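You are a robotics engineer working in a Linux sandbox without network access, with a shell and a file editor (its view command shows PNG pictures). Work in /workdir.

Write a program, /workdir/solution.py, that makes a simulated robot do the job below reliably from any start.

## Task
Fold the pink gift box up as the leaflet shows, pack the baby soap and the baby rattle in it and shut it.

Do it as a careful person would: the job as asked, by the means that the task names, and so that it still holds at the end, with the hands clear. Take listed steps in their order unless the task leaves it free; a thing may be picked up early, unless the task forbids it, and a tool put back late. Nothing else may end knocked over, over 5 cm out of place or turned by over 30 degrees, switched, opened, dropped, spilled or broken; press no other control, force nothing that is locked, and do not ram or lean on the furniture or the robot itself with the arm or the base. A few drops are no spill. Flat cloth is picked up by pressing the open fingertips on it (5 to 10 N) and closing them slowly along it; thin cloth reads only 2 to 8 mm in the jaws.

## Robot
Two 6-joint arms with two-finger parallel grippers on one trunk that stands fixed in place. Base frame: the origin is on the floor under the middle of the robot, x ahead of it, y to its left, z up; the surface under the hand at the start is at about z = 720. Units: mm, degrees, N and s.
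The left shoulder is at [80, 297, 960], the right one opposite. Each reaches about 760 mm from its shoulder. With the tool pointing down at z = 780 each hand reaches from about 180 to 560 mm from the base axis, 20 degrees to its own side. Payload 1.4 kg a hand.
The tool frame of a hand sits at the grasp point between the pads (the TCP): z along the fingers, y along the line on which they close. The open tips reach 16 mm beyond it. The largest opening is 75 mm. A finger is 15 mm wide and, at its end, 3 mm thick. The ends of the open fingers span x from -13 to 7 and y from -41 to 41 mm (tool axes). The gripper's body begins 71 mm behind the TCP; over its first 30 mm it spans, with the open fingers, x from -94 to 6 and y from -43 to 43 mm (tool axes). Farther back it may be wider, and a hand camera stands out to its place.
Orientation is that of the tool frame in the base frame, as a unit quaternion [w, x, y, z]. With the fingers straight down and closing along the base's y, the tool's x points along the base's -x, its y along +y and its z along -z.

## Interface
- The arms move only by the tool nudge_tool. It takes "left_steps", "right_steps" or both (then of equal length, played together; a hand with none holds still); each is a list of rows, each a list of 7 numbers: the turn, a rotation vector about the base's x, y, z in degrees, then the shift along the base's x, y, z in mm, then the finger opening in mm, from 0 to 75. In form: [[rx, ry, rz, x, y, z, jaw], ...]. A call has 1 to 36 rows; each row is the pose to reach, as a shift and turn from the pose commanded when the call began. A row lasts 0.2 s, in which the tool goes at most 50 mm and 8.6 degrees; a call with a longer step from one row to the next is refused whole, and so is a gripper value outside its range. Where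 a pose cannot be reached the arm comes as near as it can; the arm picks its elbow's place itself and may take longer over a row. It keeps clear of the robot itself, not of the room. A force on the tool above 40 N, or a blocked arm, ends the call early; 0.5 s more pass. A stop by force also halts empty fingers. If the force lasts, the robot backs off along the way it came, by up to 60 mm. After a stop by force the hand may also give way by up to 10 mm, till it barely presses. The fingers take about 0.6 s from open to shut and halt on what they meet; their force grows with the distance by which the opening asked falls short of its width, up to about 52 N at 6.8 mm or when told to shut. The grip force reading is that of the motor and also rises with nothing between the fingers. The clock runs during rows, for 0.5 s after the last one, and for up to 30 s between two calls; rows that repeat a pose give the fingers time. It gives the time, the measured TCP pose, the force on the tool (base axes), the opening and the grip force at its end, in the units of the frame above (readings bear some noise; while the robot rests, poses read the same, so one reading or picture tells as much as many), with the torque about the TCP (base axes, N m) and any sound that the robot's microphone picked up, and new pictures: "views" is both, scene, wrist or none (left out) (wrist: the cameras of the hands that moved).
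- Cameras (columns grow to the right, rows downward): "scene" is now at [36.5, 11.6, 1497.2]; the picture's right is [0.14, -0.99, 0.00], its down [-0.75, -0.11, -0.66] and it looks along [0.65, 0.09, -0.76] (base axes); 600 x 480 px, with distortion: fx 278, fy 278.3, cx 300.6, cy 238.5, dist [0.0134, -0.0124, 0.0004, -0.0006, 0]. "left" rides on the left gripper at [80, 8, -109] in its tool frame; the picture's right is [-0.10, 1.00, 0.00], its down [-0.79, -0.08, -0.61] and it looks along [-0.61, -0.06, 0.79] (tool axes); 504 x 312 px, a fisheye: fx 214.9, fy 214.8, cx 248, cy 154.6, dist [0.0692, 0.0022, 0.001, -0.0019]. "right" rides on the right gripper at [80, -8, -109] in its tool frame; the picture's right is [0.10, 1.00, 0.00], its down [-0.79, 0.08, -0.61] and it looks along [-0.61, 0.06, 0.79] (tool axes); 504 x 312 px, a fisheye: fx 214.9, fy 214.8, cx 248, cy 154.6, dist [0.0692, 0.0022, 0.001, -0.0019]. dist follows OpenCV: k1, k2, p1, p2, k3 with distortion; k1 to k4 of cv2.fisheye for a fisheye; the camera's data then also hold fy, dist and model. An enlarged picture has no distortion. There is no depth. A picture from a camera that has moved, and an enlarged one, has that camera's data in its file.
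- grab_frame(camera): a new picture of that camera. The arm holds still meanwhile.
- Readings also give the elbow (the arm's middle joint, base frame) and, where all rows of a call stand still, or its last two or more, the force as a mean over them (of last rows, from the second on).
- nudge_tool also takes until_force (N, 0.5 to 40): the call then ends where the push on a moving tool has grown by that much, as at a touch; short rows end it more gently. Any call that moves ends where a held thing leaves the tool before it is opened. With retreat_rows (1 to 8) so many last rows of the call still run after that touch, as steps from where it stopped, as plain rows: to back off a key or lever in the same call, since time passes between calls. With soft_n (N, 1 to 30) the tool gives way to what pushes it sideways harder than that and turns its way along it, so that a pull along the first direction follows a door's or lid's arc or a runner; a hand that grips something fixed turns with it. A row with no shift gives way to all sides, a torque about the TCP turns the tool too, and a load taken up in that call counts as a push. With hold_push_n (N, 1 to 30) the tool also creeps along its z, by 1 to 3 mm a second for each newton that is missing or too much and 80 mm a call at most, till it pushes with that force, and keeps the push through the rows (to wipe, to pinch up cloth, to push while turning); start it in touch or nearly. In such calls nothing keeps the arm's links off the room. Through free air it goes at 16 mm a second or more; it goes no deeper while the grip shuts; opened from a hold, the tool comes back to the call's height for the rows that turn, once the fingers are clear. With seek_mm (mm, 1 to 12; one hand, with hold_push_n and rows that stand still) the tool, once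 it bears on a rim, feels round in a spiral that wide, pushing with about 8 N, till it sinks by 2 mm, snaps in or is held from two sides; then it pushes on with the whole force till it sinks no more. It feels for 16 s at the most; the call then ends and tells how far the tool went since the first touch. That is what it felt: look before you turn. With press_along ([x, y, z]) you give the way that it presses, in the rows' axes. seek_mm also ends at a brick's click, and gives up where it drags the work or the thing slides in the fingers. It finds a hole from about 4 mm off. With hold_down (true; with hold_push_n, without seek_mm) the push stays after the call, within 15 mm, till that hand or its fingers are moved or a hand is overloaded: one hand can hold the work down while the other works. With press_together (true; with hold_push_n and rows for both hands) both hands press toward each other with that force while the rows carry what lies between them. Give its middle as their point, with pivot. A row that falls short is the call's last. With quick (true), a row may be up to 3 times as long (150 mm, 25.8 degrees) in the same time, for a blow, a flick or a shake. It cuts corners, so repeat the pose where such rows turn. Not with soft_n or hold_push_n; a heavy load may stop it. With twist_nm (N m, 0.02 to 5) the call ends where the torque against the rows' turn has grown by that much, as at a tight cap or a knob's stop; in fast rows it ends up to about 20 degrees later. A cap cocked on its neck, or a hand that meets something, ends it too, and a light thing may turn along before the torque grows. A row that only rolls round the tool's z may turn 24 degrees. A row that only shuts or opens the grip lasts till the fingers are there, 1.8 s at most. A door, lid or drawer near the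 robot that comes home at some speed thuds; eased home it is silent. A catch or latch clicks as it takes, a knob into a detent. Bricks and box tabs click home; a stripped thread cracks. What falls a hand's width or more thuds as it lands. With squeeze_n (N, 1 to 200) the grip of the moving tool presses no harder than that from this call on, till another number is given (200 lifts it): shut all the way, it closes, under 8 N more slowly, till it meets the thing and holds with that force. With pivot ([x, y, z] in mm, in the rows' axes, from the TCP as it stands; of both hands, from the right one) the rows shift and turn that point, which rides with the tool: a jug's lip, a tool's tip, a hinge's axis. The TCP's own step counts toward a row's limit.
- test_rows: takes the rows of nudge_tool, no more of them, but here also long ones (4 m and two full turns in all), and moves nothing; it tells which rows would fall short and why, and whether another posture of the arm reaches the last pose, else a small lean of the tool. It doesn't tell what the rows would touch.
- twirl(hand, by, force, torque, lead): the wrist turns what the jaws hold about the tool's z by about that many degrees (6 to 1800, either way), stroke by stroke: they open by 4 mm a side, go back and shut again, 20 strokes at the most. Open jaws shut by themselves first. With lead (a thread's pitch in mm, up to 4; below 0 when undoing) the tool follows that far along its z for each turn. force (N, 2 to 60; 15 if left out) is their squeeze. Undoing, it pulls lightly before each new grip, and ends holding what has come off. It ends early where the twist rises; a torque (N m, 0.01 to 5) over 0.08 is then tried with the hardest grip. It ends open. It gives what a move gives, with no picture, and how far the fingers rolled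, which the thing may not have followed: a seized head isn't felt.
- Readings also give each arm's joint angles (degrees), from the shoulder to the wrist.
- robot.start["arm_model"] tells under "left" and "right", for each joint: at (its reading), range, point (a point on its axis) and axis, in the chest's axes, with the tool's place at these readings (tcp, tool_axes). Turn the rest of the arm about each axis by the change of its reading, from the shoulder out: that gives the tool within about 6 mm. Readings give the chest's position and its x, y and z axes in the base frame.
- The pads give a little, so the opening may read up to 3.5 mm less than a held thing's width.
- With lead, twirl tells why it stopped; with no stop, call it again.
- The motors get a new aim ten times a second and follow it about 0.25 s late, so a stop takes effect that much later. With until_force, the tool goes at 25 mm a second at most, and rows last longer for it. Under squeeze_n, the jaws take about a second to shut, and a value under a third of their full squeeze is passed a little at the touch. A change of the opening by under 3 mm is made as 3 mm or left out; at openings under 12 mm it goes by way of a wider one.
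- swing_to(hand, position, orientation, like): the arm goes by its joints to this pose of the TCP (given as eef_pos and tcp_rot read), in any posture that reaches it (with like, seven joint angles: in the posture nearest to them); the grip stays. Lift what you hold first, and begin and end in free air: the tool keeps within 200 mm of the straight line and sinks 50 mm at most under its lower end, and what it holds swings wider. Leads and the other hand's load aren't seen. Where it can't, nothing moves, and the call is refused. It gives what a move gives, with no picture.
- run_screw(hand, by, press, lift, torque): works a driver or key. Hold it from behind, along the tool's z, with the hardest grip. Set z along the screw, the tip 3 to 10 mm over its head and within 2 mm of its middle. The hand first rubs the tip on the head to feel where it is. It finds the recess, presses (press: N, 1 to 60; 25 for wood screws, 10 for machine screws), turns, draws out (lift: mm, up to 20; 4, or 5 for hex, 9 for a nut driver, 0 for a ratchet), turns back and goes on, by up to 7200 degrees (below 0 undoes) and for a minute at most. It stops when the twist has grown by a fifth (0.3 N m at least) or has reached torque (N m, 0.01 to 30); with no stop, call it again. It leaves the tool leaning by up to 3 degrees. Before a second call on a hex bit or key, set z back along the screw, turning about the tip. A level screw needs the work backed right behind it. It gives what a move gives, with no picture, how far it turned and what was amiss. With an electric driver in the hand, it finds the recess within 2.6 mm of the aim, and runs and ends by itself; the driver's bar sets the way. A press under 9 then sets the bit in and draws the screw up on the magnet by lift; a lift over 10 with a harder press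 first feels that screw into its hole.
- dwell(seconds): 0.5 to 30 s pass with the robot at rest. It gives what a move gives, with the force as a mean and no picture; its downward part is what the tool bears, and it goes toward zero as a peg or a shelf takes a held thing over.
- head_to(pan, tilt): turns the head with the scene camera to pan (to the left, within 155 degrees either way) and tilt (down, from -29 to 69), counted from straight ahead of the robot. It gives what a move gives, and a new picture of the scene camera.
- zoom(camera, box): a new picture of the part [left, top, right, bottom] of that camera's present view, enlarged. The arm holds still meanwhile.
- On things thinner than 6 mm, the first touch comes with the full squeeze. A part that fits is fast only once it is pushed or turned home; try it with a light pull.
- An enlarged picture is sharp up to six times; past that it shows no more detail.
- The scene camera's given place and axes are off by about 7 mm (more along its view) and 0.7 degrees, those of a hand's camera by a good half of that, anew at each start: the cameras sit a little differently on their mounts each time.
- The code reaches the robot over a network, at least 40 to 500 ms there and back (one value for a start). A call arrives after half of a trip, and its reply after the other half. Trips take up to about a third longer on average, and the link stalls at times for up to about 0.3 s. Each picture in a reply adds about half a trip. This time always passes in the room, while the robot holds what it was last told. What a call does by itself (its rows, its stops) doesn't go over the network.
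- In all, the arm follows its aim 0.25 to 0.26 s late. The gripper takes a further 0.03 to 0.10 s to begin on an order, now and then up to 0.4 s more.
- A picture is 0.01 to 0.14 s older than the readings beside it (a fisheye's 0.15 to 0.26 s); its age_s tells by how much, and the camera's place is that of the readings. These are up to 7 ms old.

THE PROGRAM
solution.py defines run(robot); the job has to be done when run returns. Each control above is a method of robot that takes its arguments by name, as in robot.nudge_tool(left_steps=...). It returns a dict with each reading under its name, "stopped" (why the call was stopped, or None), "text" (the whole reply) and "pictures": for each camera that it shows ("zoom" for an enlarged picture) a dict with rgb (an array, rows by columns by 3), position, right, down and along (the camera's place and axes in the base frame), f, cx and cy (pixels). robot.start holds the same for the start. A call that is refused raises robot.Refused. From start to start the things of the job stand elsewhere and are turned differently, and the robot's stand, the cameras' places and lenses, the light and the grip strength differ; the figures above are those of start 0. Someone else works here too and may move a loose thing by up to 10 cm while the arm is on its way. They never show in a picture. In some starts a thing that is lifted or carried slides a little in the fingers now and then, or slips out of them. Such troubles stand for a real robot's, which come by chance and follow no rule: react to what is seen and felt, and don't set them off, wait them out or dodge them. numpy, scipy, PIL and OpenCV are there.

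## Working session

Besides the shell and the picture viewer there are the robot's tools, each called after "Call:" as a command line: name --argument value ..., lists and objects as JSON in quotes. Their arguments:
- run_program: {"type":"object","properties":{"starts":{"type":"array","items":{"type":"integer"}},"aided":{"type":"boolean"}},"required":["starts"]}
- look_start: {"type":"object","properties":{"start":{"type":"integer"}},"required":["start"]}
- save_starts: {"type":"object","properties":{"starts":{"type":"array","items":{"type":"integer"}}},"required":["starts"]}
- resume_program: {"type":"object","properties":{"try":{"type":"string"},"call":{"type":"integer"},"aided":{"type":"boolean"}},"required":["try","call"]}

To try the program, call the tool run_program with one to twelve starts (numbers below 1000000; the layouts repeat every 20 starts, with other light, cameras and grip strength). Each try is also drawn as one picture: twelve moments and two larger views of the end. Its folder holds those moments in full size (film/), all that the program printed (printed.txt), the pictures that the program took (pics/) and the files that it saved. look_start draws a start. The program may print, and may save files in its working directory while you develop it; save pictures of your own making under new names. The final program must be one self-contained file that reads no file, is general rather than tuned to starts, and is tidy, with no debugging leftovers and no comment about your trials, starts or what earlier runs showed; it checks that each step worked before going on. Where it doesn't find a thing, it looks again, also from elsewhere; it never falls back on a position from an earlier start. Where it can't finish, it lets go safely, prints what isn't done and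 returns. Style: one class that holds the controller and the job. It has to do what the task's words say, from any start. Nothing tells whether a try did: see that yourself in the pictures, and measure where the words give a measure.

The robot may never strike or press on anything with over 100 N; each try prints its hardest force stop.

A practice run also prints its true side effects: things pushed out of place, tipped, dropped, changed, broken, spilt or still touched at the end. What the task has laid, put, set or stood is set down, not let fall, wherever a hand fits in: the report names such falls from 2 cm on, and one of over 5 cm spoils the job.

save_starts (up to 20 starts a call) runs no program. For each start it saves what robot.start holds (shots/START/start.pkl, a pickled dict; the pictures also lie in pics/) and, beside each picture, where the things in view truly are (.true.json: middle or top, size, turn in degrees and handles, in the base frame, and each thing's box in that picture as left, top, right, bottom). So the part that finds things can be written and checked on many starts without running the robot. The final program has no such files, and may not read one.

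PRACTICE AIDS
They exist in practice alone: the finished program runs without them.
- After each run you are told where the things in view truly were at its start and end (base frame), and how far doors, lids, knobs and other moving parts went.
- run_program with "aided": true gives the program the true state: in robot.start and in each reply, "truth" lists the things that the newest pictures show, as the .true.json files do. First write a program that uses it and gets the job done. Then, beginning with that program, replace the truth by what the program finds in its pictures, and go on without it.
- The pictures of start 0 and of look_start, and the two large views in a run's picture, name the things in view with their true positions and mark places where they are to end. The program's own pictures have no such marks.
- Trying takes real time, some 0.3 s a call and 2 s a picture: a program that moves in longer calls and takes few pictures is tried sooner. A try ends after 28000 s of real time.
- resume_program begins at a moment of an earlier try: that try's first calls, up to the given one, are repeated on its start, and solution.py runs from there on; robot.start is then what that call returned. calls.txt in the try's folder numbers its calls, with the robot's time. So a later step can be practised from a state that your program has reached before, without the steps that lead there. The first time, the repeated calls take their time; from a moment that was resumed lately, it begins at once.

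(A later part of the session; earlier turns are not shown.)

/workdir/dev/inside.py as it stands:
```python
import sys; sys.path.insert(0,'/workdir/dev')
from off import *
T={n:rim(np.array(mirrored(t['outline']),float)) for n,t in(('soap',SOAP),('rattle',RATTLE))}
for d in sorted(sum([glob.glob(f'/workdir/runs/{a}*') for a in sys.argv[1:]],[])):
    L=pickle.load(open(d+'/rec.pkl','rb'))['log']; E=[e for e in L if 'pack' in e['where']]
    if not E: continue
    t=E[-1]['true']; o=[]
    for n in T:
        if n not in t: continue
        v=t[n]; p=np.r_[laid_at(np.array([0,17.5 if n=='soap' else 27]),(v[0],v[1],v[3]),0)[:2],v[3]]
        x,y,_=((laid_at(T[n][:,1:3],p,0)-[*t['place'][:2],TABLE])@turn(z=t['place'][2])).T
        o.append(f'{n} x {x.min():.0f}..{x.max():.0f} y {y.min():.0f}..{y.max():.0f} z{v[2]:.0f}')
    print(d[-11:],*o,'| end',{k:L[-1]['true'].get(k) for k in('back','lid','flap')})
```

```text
truly, at the start (base frame, mm): pink gift box middle [467.0, -39.0, 721.0], turned 151.0 degrees; baby soap middle [633.0, 181.0, 729.0], turned 73.0 degrees; pink gift box inside top [466.0, -40.0, 723.0], turned 151.0 degrees; baby rattle middle [644.0, -381.0, 729.0], turned 114.0 degrees; pink gift box lid flap middle [339.0, -271.0, 721.0], turned to 0.0 degrees (shut 90.0, open 0.0); pink gift box lid middle [380.0, -198.0, 721.0], turned to -0.0 degrees (shut 90.0, open 0.0); pink gift box left lid wing middle [467.0, -249.0, 721.0], turned to 0.0 degrees (shut 90.0, open 0.0); pink gift box right lid wing middle [289.0, -151.0, 721.0], turned to 0.0 degrees (shut 90.0, open 0.0); pink gift box right front ear middle [412.0, 97.0, 721.0], turned to -0.0 degrees (shut 90.0, open 0.0)
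truly, at the end (base frame, mm): pink gift box middle [384.0, 37.0, 721.0], turned -180.0 degrees; pink gift box wall top middle [384.0, 100.0, 775.0], turned to 84.2 degrees (shut 90.0, open 0.0); pink gift box right front ear middle [327.0, 100.0, 748.0], turned to 89.6 degrees (shut 90.0, open 0.0); pink gift box front wall middle [384.0, 104.0, 748.0], turned to 89.5 degrees (shut 90.0, open 0.0); pink gift box inner wall middle [384.0, 97.0, 749.0], turned to 95.0 degrees (shut 90.0, open 0.0); pink gift box lid flap middle [384.0, 92.0, 752.0], turned to 87.1 degrees (shut 90.0, open 0.0); pink gift box right side middle [297.0, 37.0, 748.0], turned to 90.5 degrees (shut 90.0, open 0.0); pink gift box right lid wing middle [302.0, 32.0, 755.0], turned to 90.3 degrees (shut 90.0, open 0.0); pink gift box right back ear middle [327.0, -27.0, 748.0], turned to 89.5 degrees (shut 90.0, open 0.0); pink gift box lid middle [384.0, 30.0, 774.0], turned to 92.6 degrees (shut 90.0, open 0.0); pink gift box back wall middle [384.0, -31.0, 748.0], turned to 87.6 degrees (shut 90.0, open 0.0)
truly, parts that move: pink gift box lid flap turns from 90 (shut) to 0 (open) degrees: 0 at the start, 0 to 113.2 on the way, 87.1 at the end; pink gift box lid turns from 90 (shut) to 0 (open) degrees: -0 at the start, -0 to 92.6 on the way, 92.6 at the end; pink gift box left lid wing turns from 90 (shut) to 0 (open) degrees: 0 at the start, 0 to 162.3 on the way, 94.4 at the end; pink gift box right lid wing turns from 90 (shut) to 0 (open) degrees: 0 at the start, 0 to 154.9 on the way, 90.3 at the end; pink gift box right front ear turns from 90 (shut) to 0 (open) degrees: -0 at the start, -62.1 to 169.4 on the way, 89.6 at the end; pink gift box back wall turns from 90 (shut) to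 0 (open) degrees: -0 at the start, -1.1 to 90.5 on the way, 87.6 at the end; pink gift box left back ear turns from 90 (shut) to 0 (open) degrees: 0 at the start, -66.4 to 161.9 on the way, 89.5 at the end; pink gift box right back ear turns from 90 (shut) to 0 (open) degrees: 0 at the start, -62 to 171 on the way, 89.5 at the end
NOTE 266 408.7 stopped in row 20 (left hand): the held thing left the tool; the commanded pose is now the ['stopped in row 20 (left hand): the held thing left the tool; the commanded pose is now the measured one']
NOTE 538 892.5  ['heard: click, click']
The box is folded, packed and shut.

start 211: the program ran to its end; ended at 1531 s after 777 calls; force stops 0; side effects: none; picture: runs/065_start211/film.png
truly, at the start (base frame, mm): pink gift box middle [388.0, -67.0, 721.0], turned -165.0 degrees; baby soap middle [601.0, 162.0, 729.0], turned -83.0 degrees; pink gift box inside top [388.0, -69.0, 723.0], turned -165.0 degrees; baby rattle middle [565.0, -427.0, 729.0], turned 126.0 degrees; loose right pink cabinet door middle [692.0, 627.0, 855.0], turned 132.0 degrees; pink gift box right lid wing middle [338.0, -272.0, 721.0], turned to 0.0 degrees (shut 90.0, open 0.0); pink gift box lid flap middle [458.0, -322.0, 721.0], turned to 0.0 degrees (shut 90.0, open 0.0); screwdriver middle [718.0, 351.0, 733.0], turned 42.0 degrees; cabinet top panel middle [334.0, -915.0, 740.0], turned -94.0 degrees; screwdriver middle [680.0, -569.0, 731.0], turned 84.0 degrees; pink gift box lid middle [436.0, -242.0, 721.0], turned to -0.0 degrees (shut 90.0, open 0.0); pink gift box inner wall middle [348.0, 80.0, 721.0], turned to -0.0 degrees (shut 90.0, open 0.0); loose left teal cabinet door middle [744.0, 610.0,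 750.0], turned 117.0 degrees
truly, at the end (base frame, mm): pink gift box middle [377.0, 41.0, 721.0], turned -179.0 degrees; pink gift box wall top middle [376.0, 105.0, 774.0], turned to 92.5 degrees (shut 90.0, open 0.0); pink gift box right front ear middle [320.0, 104.0, 747.0], turned to 89.6 degrees (shut 90.0, open 0.0); pink gift box front wall middle [376.0, 108.0, 748.0], turned to 89.5 degrees (shut 90.0, open 0.0); pink gift box inner wall middle [376.0, 101.0, 748.0], turned to 86.7 degrees (shut 90.0, open 0.0); pink gift box lid flap middle [376.0, 96.0, 750.0], turned to 86.1 degrees (shut 90.0, open 0.0); screwdriver middle [680.0, -569.0, 731.0], turned 84.0 degrees; pink gift box right side middle [291.0, 40.0, 748.0], turned to 91.3 degrees (shut 90.0, open 0.0); pink gift box right lid wing middle [295.0, 36.0, 753.0], turned to 89.3 degrees (shut 90.0, open 0.0); pink gift box lid middle [377.0, 34.0, 773.0], turned to 93.7 degrees (shut 90.0, open 0.0); pink gift box right back ear middle [321.0, -23.0, 747.0], turned to 89.5 degrees (shut 90.0, open 0.0); pink gift box back wall middle [378.0, -26.0, 748.0], turned to 87.7 degrees (shut 90.0, open 0.0)
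truly, parts that move: pink gift box right lid wing turns from 90 (shut) to 0 (open) degrees: 0 at the start, 0 to 153 on the way, 89.3 at the end; pink gift box lid flap turns from 90 (shut) to 0 (open) degrees: 0 at the start, 0 to 114.5 on the way, 86.1 at the end; pink gift box lid turns from 90 (shut) to 0 (open) degrees: -0 at the start, -0.1 to 93.7 on the way, 93.7 at the end; pink gift box inner wall turns from 90 (shut) to 0 (open) degrees: -0 at the start, -0 to 110.3 on the way, 86.7 at the end; pink gift box wall top turns from 90 (shut) to 0 (open) degrees: -0 at the start, -0.1 to 97.1 on the way, 92.5 at the end; pink gift box right back ear turns from 90 (shut) to 0 (open) degrees: 0 at the start, -60 to 171.2 on the way, 89.5 at the end; pink gift box back wall turns from 90 (shut) to 0 (open) degrees: -0 at the start, -1.1 to 90.5 on the way, 87.7 at the end; pink gift box left lid wing turns from 90 (shut) to 0 (open) degrees: 0 at the start, 0 to 162.9 on the way, 95.4 at the end
NOTE 479 928.2  ['heard: click, click']
NOTE 532 1042.2 stopped in row 10 (right hand): the arm was blocked (hand on something outside); the comma ['stopped in row 10 (right hand): the arm was blocked (hand on something outside); the commanded pose is now the measured one']
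NOTE 533 1044.3 stopped in row 3 (right hand): the arm was blocked (hand on something outside); the comman ['stopped in row 3 (right hand): the arm was blocked (hand on something outside); the commanded pose is now the measured one']
The box is folded, packed and shut.

start 215: the program ran to its end; ended at 1609 s after 798 calls; force stops 0; side effects: none; picture: runs/065_start215/film.png
truly, at the start (base frame, mm): pink gift box middle [365.0, 31.0, 721.0], turned -155.0 degrees; baby soap middle [562.0, 244.0, 729.0], turned -156.0 degrees; pink gift box inside top [365.0, 30.0, 723.0], turned -155.0 degrees; baby rattle middle [603.0, -325.0, 729.0], turned 7.0 degrees; pink gift box right back ear middle [303.0, -101.0, 721.0], turned to 0.0 degrees (shut 90.0, open 0.0); pink gift box right lid wing middle [352.0, -179.0, 721.0], turned to 0.0 degrees (shut 90.0, open 0.0); pink gift box back wall middle [405.0, -53.0, 721.0], turned to -0.0 degrees (shut 90.0, open 0.0); pink gift box right side middle [263.0, -17.0, 721.0], turned to -0.0 degrees (shut 90.0, open 0.0); pink gift box lid middle [443.0, -132.0, 721.0], turned to -0.0 degrees (shut 90.0, open 0.0); right pink door pivot pin middle [508.0, 749.0, 866.0], slid to -0.0 (shut 0.0, open 8.0); pink gift box lid flap middle [479.0, -208.0, 721.0], turned to 0.0 degrees (shut 90.0, open 0.0); pink gift box right front ear middle [223.0, 66.0, 721.0], turned to -0.0 degrees (shut 90.0, open 0.0); pink gift box left lid wing middle [536.0, -91.0, 721.0], turned to 0.0 degrees (shut 90.0, open 0.0); pink gift box left back ear middle [507.0, -4.0, 721.0], turned to 0.0 degrees (shut 90.0, open 0.0); pink gift box front wall middle [325.0, 116.0, 721.0], turned to -0.0 degrees (shut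 90.0, open 0.0); pink gift box left side middle [467.0, 80.0, 721.0], turned to -0.0 degrees (shut 90.0, open 0.0)
truly, at the end (base frame, mm): pink gift box middle [387.0, 36.0, 721.0], turned 178.0 degrees; pink gift box wall top middle [390.0, 99.0, 775.0], turned to 84.1 degrees (shut 90.0, open 0.0); pink gift box right front ear middle [333.0, 101.0, 747.0], turned to 89.6 degrees (shut 90.0, open 0.0); pink gift box front wall middle [390.0, 102.0, 748.0], turned to 89.5 degrees (shut 90.0, open 0.0); pink gift box inner wall middle [389.0, 95.0, 749.0], turned to 95.1 degrees (shut 90.0, open 0.0); pink gift box lid flap middle [389.0, 91.0, 749.0], turned to 86.0 degrees (shut 90.0, open 0.0); cabinet top panel middle [334.0, -765.0, 740.0], turned -94.0 degrees; screwdriver middle [680.0, -419.0, 731.0], turned 84.0 degrees; pink gift box right side middle [301.0, 39.0, 748.0], turned to 91.3 degrees (shut 90.0, open 0.0); pink gift box right lid wing middle [305.0, 35.0, 753.0], turned to 92.4 degrees (shut 90.0, open 0.0); pink gift box lid middle [386.0, 29.0, 773.0], turned to 93.8 degrees (shut 90.0, open 0.0); pink gift box right back ear middle [328.0, -25.0, 747.0], turned to 89.5 degrees (shut 90.0, open 0.0); pink gift box back wall middle [384.0, -32.0, 748.0], turned to 87.7 degrees (shut 90.0, open 0.0)
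truly, parts that move: pink gift box right back ear turns from 90 (shut) to 0 (open) degrees: 0 at the start, -55.6 to 166.4 on the way, 89.5 at the end; pink gift box right lid wing turns from 90 (shut) to 0 (open) degrees: 0 at the start, 0 to 158.3 on the way, 92.4 at the end; pink gift box back wall turns from 90 (shut) to 0 (open) degrees: -0 at the start, -1.1 to 90.5 on the way, 87.7 at the end; pink gift box right side turns from 90 (shut) to 0 (open) degrees: -0 at the start, -0 to 153.9 on the way, 91.3 at the end; pink gift box lid turns from 90 (shut) to 0 (open) degrees: -0 at the start, -0.1 to 93.8 on the way, 93.8 at the end; right pink door pivot pin slides from 0 (shut) to 8 (open) mm: -0 at the start, -0 to -0 on the way, -0 at the end; pink gift box lid flap turns from 90 (shut) to 0 (open) degrees: 0 at the start, 0 to 111.5 on the way, 86 at the end; pink gift box right front ear turns from 90 (shut) to 0 (open) degrees: -0 at the start, -55.7 to 169.2 on the way, 89.6 at the end
NOTE 327 624.3 stopped in row 20 (left hand): the arm was blocked (hand on something outside); the comman ['stopped in row 20 (left hand): the arm was blocked (hand on something outside); the commanded pose is now the measured one']
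NOTE 341 651.1 stopped in row 23 (left hand): the arm was blocked (hand on something outside); the comman ['stopped in row 23 (left hand): the arm was blocked (hand on something outside); the commanded pose is now the measured one']
NOTE 534 1045.3  ['heard: click, click']
NOTE 594 1180.6 stopped in row 10 (right hand): the arm was blocked (hand on something outside); the comma ['stopped in row 10 (right hand): the arm was blocked (hand on something outside); the commanded pose is now the measured one']
NOTE 595 1182.8 stopped in row 4 (right hand): the arm was blocked (hand on something outside); the comman ['stopped in row 4 (right hand): the arm was blocked (hand on something outside); the commanded pose is now the measured one']
The box is folded, packed and shut.

start 217: the program ran to its end; ended at 1582 s after 798 calls; force stops 0; side effects: none; picture: runs/065_start217/film.png
truly, at the start (base frame, mm): pink gift box middle [393.0, 119.0, 721.0], turned 165.0 degrees; baby soap middle [528.0, 335.0, 729.0], turned -124.0 degrees; pink gift box inside top [393.0, 117.0, 723.0], turned 165.0 degrees; baby rattle middle [525.0, -255.0, 729.0], turned -16.0 degrees; pink gift box lid middle [346.0, -56.0, 721.0], turned to -0.0 degrees (shut 90.0, open 0.0); pink gift box lid flap middle [324.0, -137.0, 721.0], turned to 0.0 degrees (shut 90.0, open 0.0); pink gift box right lid wing middle [247.0, -32.0, 721.0], turned to 0.0 degrees (shut 90.0, open 0.0); pink gift box back wall middle [369.0, 29.0, 721.0], turned to -0.0 degrees (shut 90.0, open 0.0); pink gift box left lid wing middle [443.0, -86.0, 721.0], turned to 0.0 degrees (shut 90.0, open 0.0); pink gift box right back ear middle [260.0, 59.0, 721.0], turned to 0.0 degrees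 (shut 90.0, open 0.0); pink gift box left back ear middle [478.0, 0.0, 721.0], turned to 0.0 degrees (shut 90.0, open 0.0); pink gift box right side middle [284.0, 148.0, 721.0], turned to -0.0 degrees (shut 90.0, open 0.0); pink gift box left side middle [503.0, 89.0, 721.0], turned to -0.0 degrees (shut 90.0, open 0.0); pink gift box front wall middle [418.0, 209.0, 721.0], turned to -0.0 degrees (shut 90.0, open 0.0); pink gift box right front ear middle [309.0, 238.0, 721.0], turned to -0.0 degrees (shut 90.0, open 0.0); pink gift box left front ear middle [527.0, 178.0, 721.0], turned to -0.0 degrees (shut 90.0, open 0.0)
truly, at the end (base frame, mm): pink gift box middle [381.0, 42.0, 721.0], turned 179.0 degrees; cabinet top panel middle [334.0, -715.0, 740.0], turned -94.0 degrees; pink gift box wall top middle [383.0, 106.0, 775.0], turned to 88.2 degrees (shut 90.0, open 0.0); pink gift box front wall middle [383.0, 109.0, 748.0], turned to 89.5 degrees (shut 90.0, open 0.0); pink gift box inner wall middle [383.0, 102.0, 749.0], turned to 91.1 degrees (shut 90.0, open 0.0); pink gift box lid flap middle [383.0, 98.0, 750.0], turned to 86.3 degrees (shut 90.0, open 0.0); screwdriver middle [680.0, -369.0, 731.0], turned 84.0 degrees; pink gift box right side middle [296.0, 44.0, 748.0], turned to 91.3 degrees (shut 90.0, open 0.0); pink gift box right lid wing middle [300.0, 40.0, 753.0], turned to 91.4 degrees (shut 90.0, open 0.0); pink gift box lid middle [381.0, 35.0, 773.0], turned to 93.5 degrees (shut 90.0, open 0.0); pink gift box right back ear middle [323.0, -20.0, 747.0], turned to 89.5 degrees (shut 90.0, open 0.0); pink gift box back wall middle [380.0, -25.0, 748.0], turned to 87.7 degrees (shut 90.0, open 0.0)
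truly, parts that move: pink gift box lid turns from 90 (shut) to 0 (open) degrees: -0 at the start, -0.1 to 93.5 on the way, 93.5 at the end; pink gift box lid flap turns from 90 (shut) to 0 (open) degrees: 0 at the start, 0 to 109.2 on the way, 86.3 at the end; pink gift box right lid wing turns from 90 (shut) to 0 (open) degrees: 0 at the start, 0 to 155.6 on the way, 91.4 at the end; pink gift box back wall turns from 90 (shut) to 0 (open) degrees: -0 at the start, -1 to 90.5 on the way, 87.7 at the end; pink gift box left lid wing turns from 90 (shut) to 0 (open) degrees: 0 at the start, 0 to 161.8 on the way, 94.7 at the end; pink gift box right back ear turns from 90 (shut) to 0 (open) degrees: 0 at the start, -68.2 to 171.3 on the way, 89.5 at the end; pink gift box left back ear turns from 90 (shut) to 0 (open) degrees: 0 at the start, -66.6 to 161 on the way, 89.5 at the end; pink gift box right side turns from 90 (shut) to 0 (open) degrees: -0 at the start, -0 to 157.8 on the way, 91.3 at the end
NOTE 304 560.8 stopped in row 10 (left hand): the arm was blocked (hand on something outside); the comman ['stopped in row 10 (left hand): the arm was blocked (hand on something outside); the commanded pose is now the measured one']
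NOTE 305 562.7 stopped in row 3 (left hand): the arm was blocked (hand on something outside); the command ['stopped in row 3 (left hand): the arm was blocked (hand on something outside); the commanded pose is now the measured one']
NOTE 542 1050.9  ['heard: click, click']
The box is folded, packed and shut.

start 218: the program ran to its end; ended at 1367 s after 805 calls; force stops 0; side effects: none; picture: runs/065_start218/film.png
truly, at the start (base frame, mm): pink gift box middle [348.0, -11.0, 721.0], turned 142.0 degrees; baby soap middle [473.0, 218.0, 729.0], turned -17.0 degrees; pink gift box inside top [347.0, -12.0, 723.0], turned 142.0 degrees; baby rattle middle [481.0, -349.0, 729.0], turned -93.0 degrees; pink gift box right front ear middle [316.0, 132.0, 721.0], turned to -0.0 degrees (shut 90.0, open 0.0); pink gift box wall top middle [424.0, 86.0, 721.0], turned to -0.0 degrees (shut 90.0, open 0.0); pink gift box inner wall middle [442.0, 110.0, 721.0], turned to -0.0 degrees (shut 90.0, open 0.0); pink gift box front wall middle [405.0, 63.0, 721.0], turned to -0.0 degrees (shut 90.0, open 0.0); pink gift box right side middle [259.0, 59.0, 721.0], turned to -0.0 degrees (shut 90.0, open 0.0); pink gift box left front ear middle [494.0, -7.0, 721.0], turned to -0.0 degrees (shut 90.0, open 0.0); screwdriver middle [580.0, -519.0, 731.0], turned 84.0 degrees; pink gift box right back ear middle [202.0, -14.0, 721.0], turned to 0.0 degrees (shut 90.0, open 0.0); pink gift box left side middle [437.0, -80.0, 721.0], turned to -0.0 degrees (shut 90.0, open 0.0); pink gift box back wall middle [291.0, -84.0, 721.0], turned to -0.0 degrees (shut 90.0, open 0.0); pink gift box left back ear middle [380.0, -153.0, 721.0], turned to 0.0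 degrees (shut 90.0, open 0.0); cabinet top panel middle [234.0, -865.0, 740.0], turned -94.0 degrees
truly, at the end (base frame, mm): pink gift box middle [378.0, 37.0, 721.0], turned -180.0 degrees; screwdriver middle [580.0, -519.0, 731.0], turned 84.0 degrees; pink gift box wall top middle [378.0, 100.0, 774.0], turned to 91.0 degrees (shut 90.0, open 0.0); screwdriver middle [618.0, 401.0, 733.0], turned 42.0 degrees; pink gift box right front ear middle [320.0, 100.0, 748.0], turned to 89.6 degrees (shut 90.0, open 0.0); pink gift box front wall middle [378.0, 104.0, 748.0], turned to 89.5 degrees (shut 90.0, open 0.0); pink gift box inner wall middle [378.0, 96.0, 748.0], turned to 88.2 degrees (shut 90.0, open 0.0); pink gift box lid flap middle [378.0, 92.0, 750.0], turned to 86.2 degrees (shut 90.0, open 0.0); loose right pink cabinet door middle [592.0, 677.0, 855.0], turned 132.0 degrees; pink gift box right side middle [291.0, 37.0, 748.0], turned to 89.5 degrees (shut 90.0, open 0.0); pink gift box right lid wing middle [295.0, 32.0, 753.0], turned to 88.7 degrees (shut 90.0, open 0.0); pink gift box lid middle [378.0, 30.0, 773.0], turned to 93.5 degrees (shut 90.0, open 0.0); pink gift box right back ear middle [321.0, -27.0, 748.0], turned to 89.5 degrees (shut 90.0, open 0.0); pink gift box back wall middle [378.0, -31.0, 748.0], turned to 87.7 degrees (shut 90.0, open 0.0)
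truly, parts that move: pink gift box right front ear turns from 90 (shut) to 0 (open) degrees: -0 at the start, -43.5 to 172 on the way, 89.6 at the end; pink gift box wall top turns from 90 (shut) to 0 (open) degrees: -0 at the start, -0.1 to 97.9 on the way, 91 at the end; pink gift box inner wall turns from 90 (shut) to 0 (open) degrees: -0 at the start, -0 to 110.7 on the way, 88.2 at the end; pink gift box front wall turns from 90 (shut) to 0 (open) degrees: -0 at the start, -0.1 to 90.6 on the way, 89.5 at the end; pink gift box right side turns from 90 (shut) to 0 (open) degrees: -0 at the start, -0 to 150.6 on the way, 89.5 at the end; pink gift box left front ear turns from 90 (shut) to 0 (open) degrees: -0 at the start, -35.6 to 161.5 on the way, 89.6 at the end; pink gift box right back ear turns from 90 (shut) to 0 (open) degrees: 0 at the start, -43.5 to 172 on the way, 89.5 at the end; pink gift box left side turns from 90 (shut) to 0 (open) degrees: -0 at the start, -0 to 148.6 on the way, 89.5 at the end
NOTE 483 780.0 stopped in row 2 (left hand): the held thing left the tool; the commanded pose is now the  ['stopped in row 2 (left hand): the held thing left the tool; the commanded pose is now the measured one']
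NOTE 485 782.5 stopped in row 2 (left hand): the held thing left the tool; the commanded pose is now the  ['stopped in row 2 (left hand): the held thing left the tool; the commanded pose is now the measured one']
NOTE 507 838.3  ['heard: click, click']
NOTE 694 1188.1 stopped in row 4 (left hand): the held thing left the tool; the commanded pose is now the  ['stopped in row 4 (left hand): the held thing left the tool; the commanded pose is now the measured one']
Trouble in the step "pack the things": stopped in row 4 (left hand): the held thing left the tool; the commanded pose is now the measured one
   at call 694
NOTE 695 1188.7 stopped in row 1 (left hand): the held thing left the tool; the commanded pose is now the  ['stopped in row 1 (left hand): the held thing left the tool; the commanded pose is now the measured one']
NOTE 696 1190.9 stopped in row 4 (left hand): the force on the tool changed by as much as was asked; the c ["stopped in row 4 (left hand): the force on the tool changed by as much as was asked; the commanded pose now lies on the row's line, as far along as th"]
The box is folded, packed and shut.
```

```bash
cd /workdir; wc -l src/*.py; awk 'length>120 {print FILENAME": "FNR": "length}' src/*.py; python3 dev/inside.py 065
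```

```text
  460 src/00_head.py
  200 src/10_motion.py
  273 src/20_sight.py
  361 src/30_fold.py
  161 src/40_pack.py
   88 src/45_shut.py
  180 src/50_job.py
 1723 total
src/40_pack.py: 89: 121
src/50_job.py: 161: 121
65_start202 soap x -61..-11 y -40..36 z732 rattle x 7..64 y -40..59 z732 | end {'back': 87.7, 'lid': 93.3, 'flap': 86.5}
65_start206 soap x -63..-11 y -39..38 z732 rattle x -1..55 y -48..51 z732 | end {'back': 87.7, 'lid': 93.8, 'flap': 86.0}
65_start208 soap x -62..-12 y -35..41 z732 rattle x 7..64 y -44..55 z732 | end {'back': 87.7, 'lid': 93.1, 'flap': 86.6}
65_start210 soap x -65..-13 y -41..37 z732 rattle x 4..61 y -43..56 z732 | end {'back': 87.7, 'lid': 93.9, 'flap': 85.8}
65_start211 soap x -65..-15 y -44..32 z732 rattle x 2..58 y -50..49 z732 | end {'back': 87.7, 'lid': 93.7, 'flap': 86.1}
65_start212 soap x -62..-10 y -39..38 z732 rattle x -2..58 y -49..50 z732 | end {'back': 87.7, 'lid': 93.9, 'flap': 85.9}
65_start213 soap x -59..-9 y -42..34 z732 rattle x 9..68 y -46..53 z732 | end {'back': 87.6, 'lid': 92.6, 'flap': 87.1}
65_start215 soap x -60..-10 y -40..36 z732 rattle x 1..58 y -45..55 z732 | end {'back': 87.7, 'lid': 93.8, 'flap': 86.0}
65_start216 soap x -62..-10 y -45..31 z732 rattle x 4..61 y -45..54 z732 | end {'back': 87.7, 'lid': 93.8, 'flap': 86.0}
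65_start217 soap x -63..-11 y -34..43 z732 rattle x -1..58 y -46..53 z732 | end {'back': 87.7, 'lid': 93.5, 'flap': 86.3}
65_start218 soap x -62..-12 y -42..34 z732 rattle x 4..61 y -43..56 z732 | end {'back': 87.7, 'lid': 93.5, 'flap': 86.2}
65_start219 soap x -63..-11 y -37..39 z732 rattle x 6..63 y -41..58 z732 | end {'back': 87.7, 'lid': 94.2, 'flap': 85.6}
```

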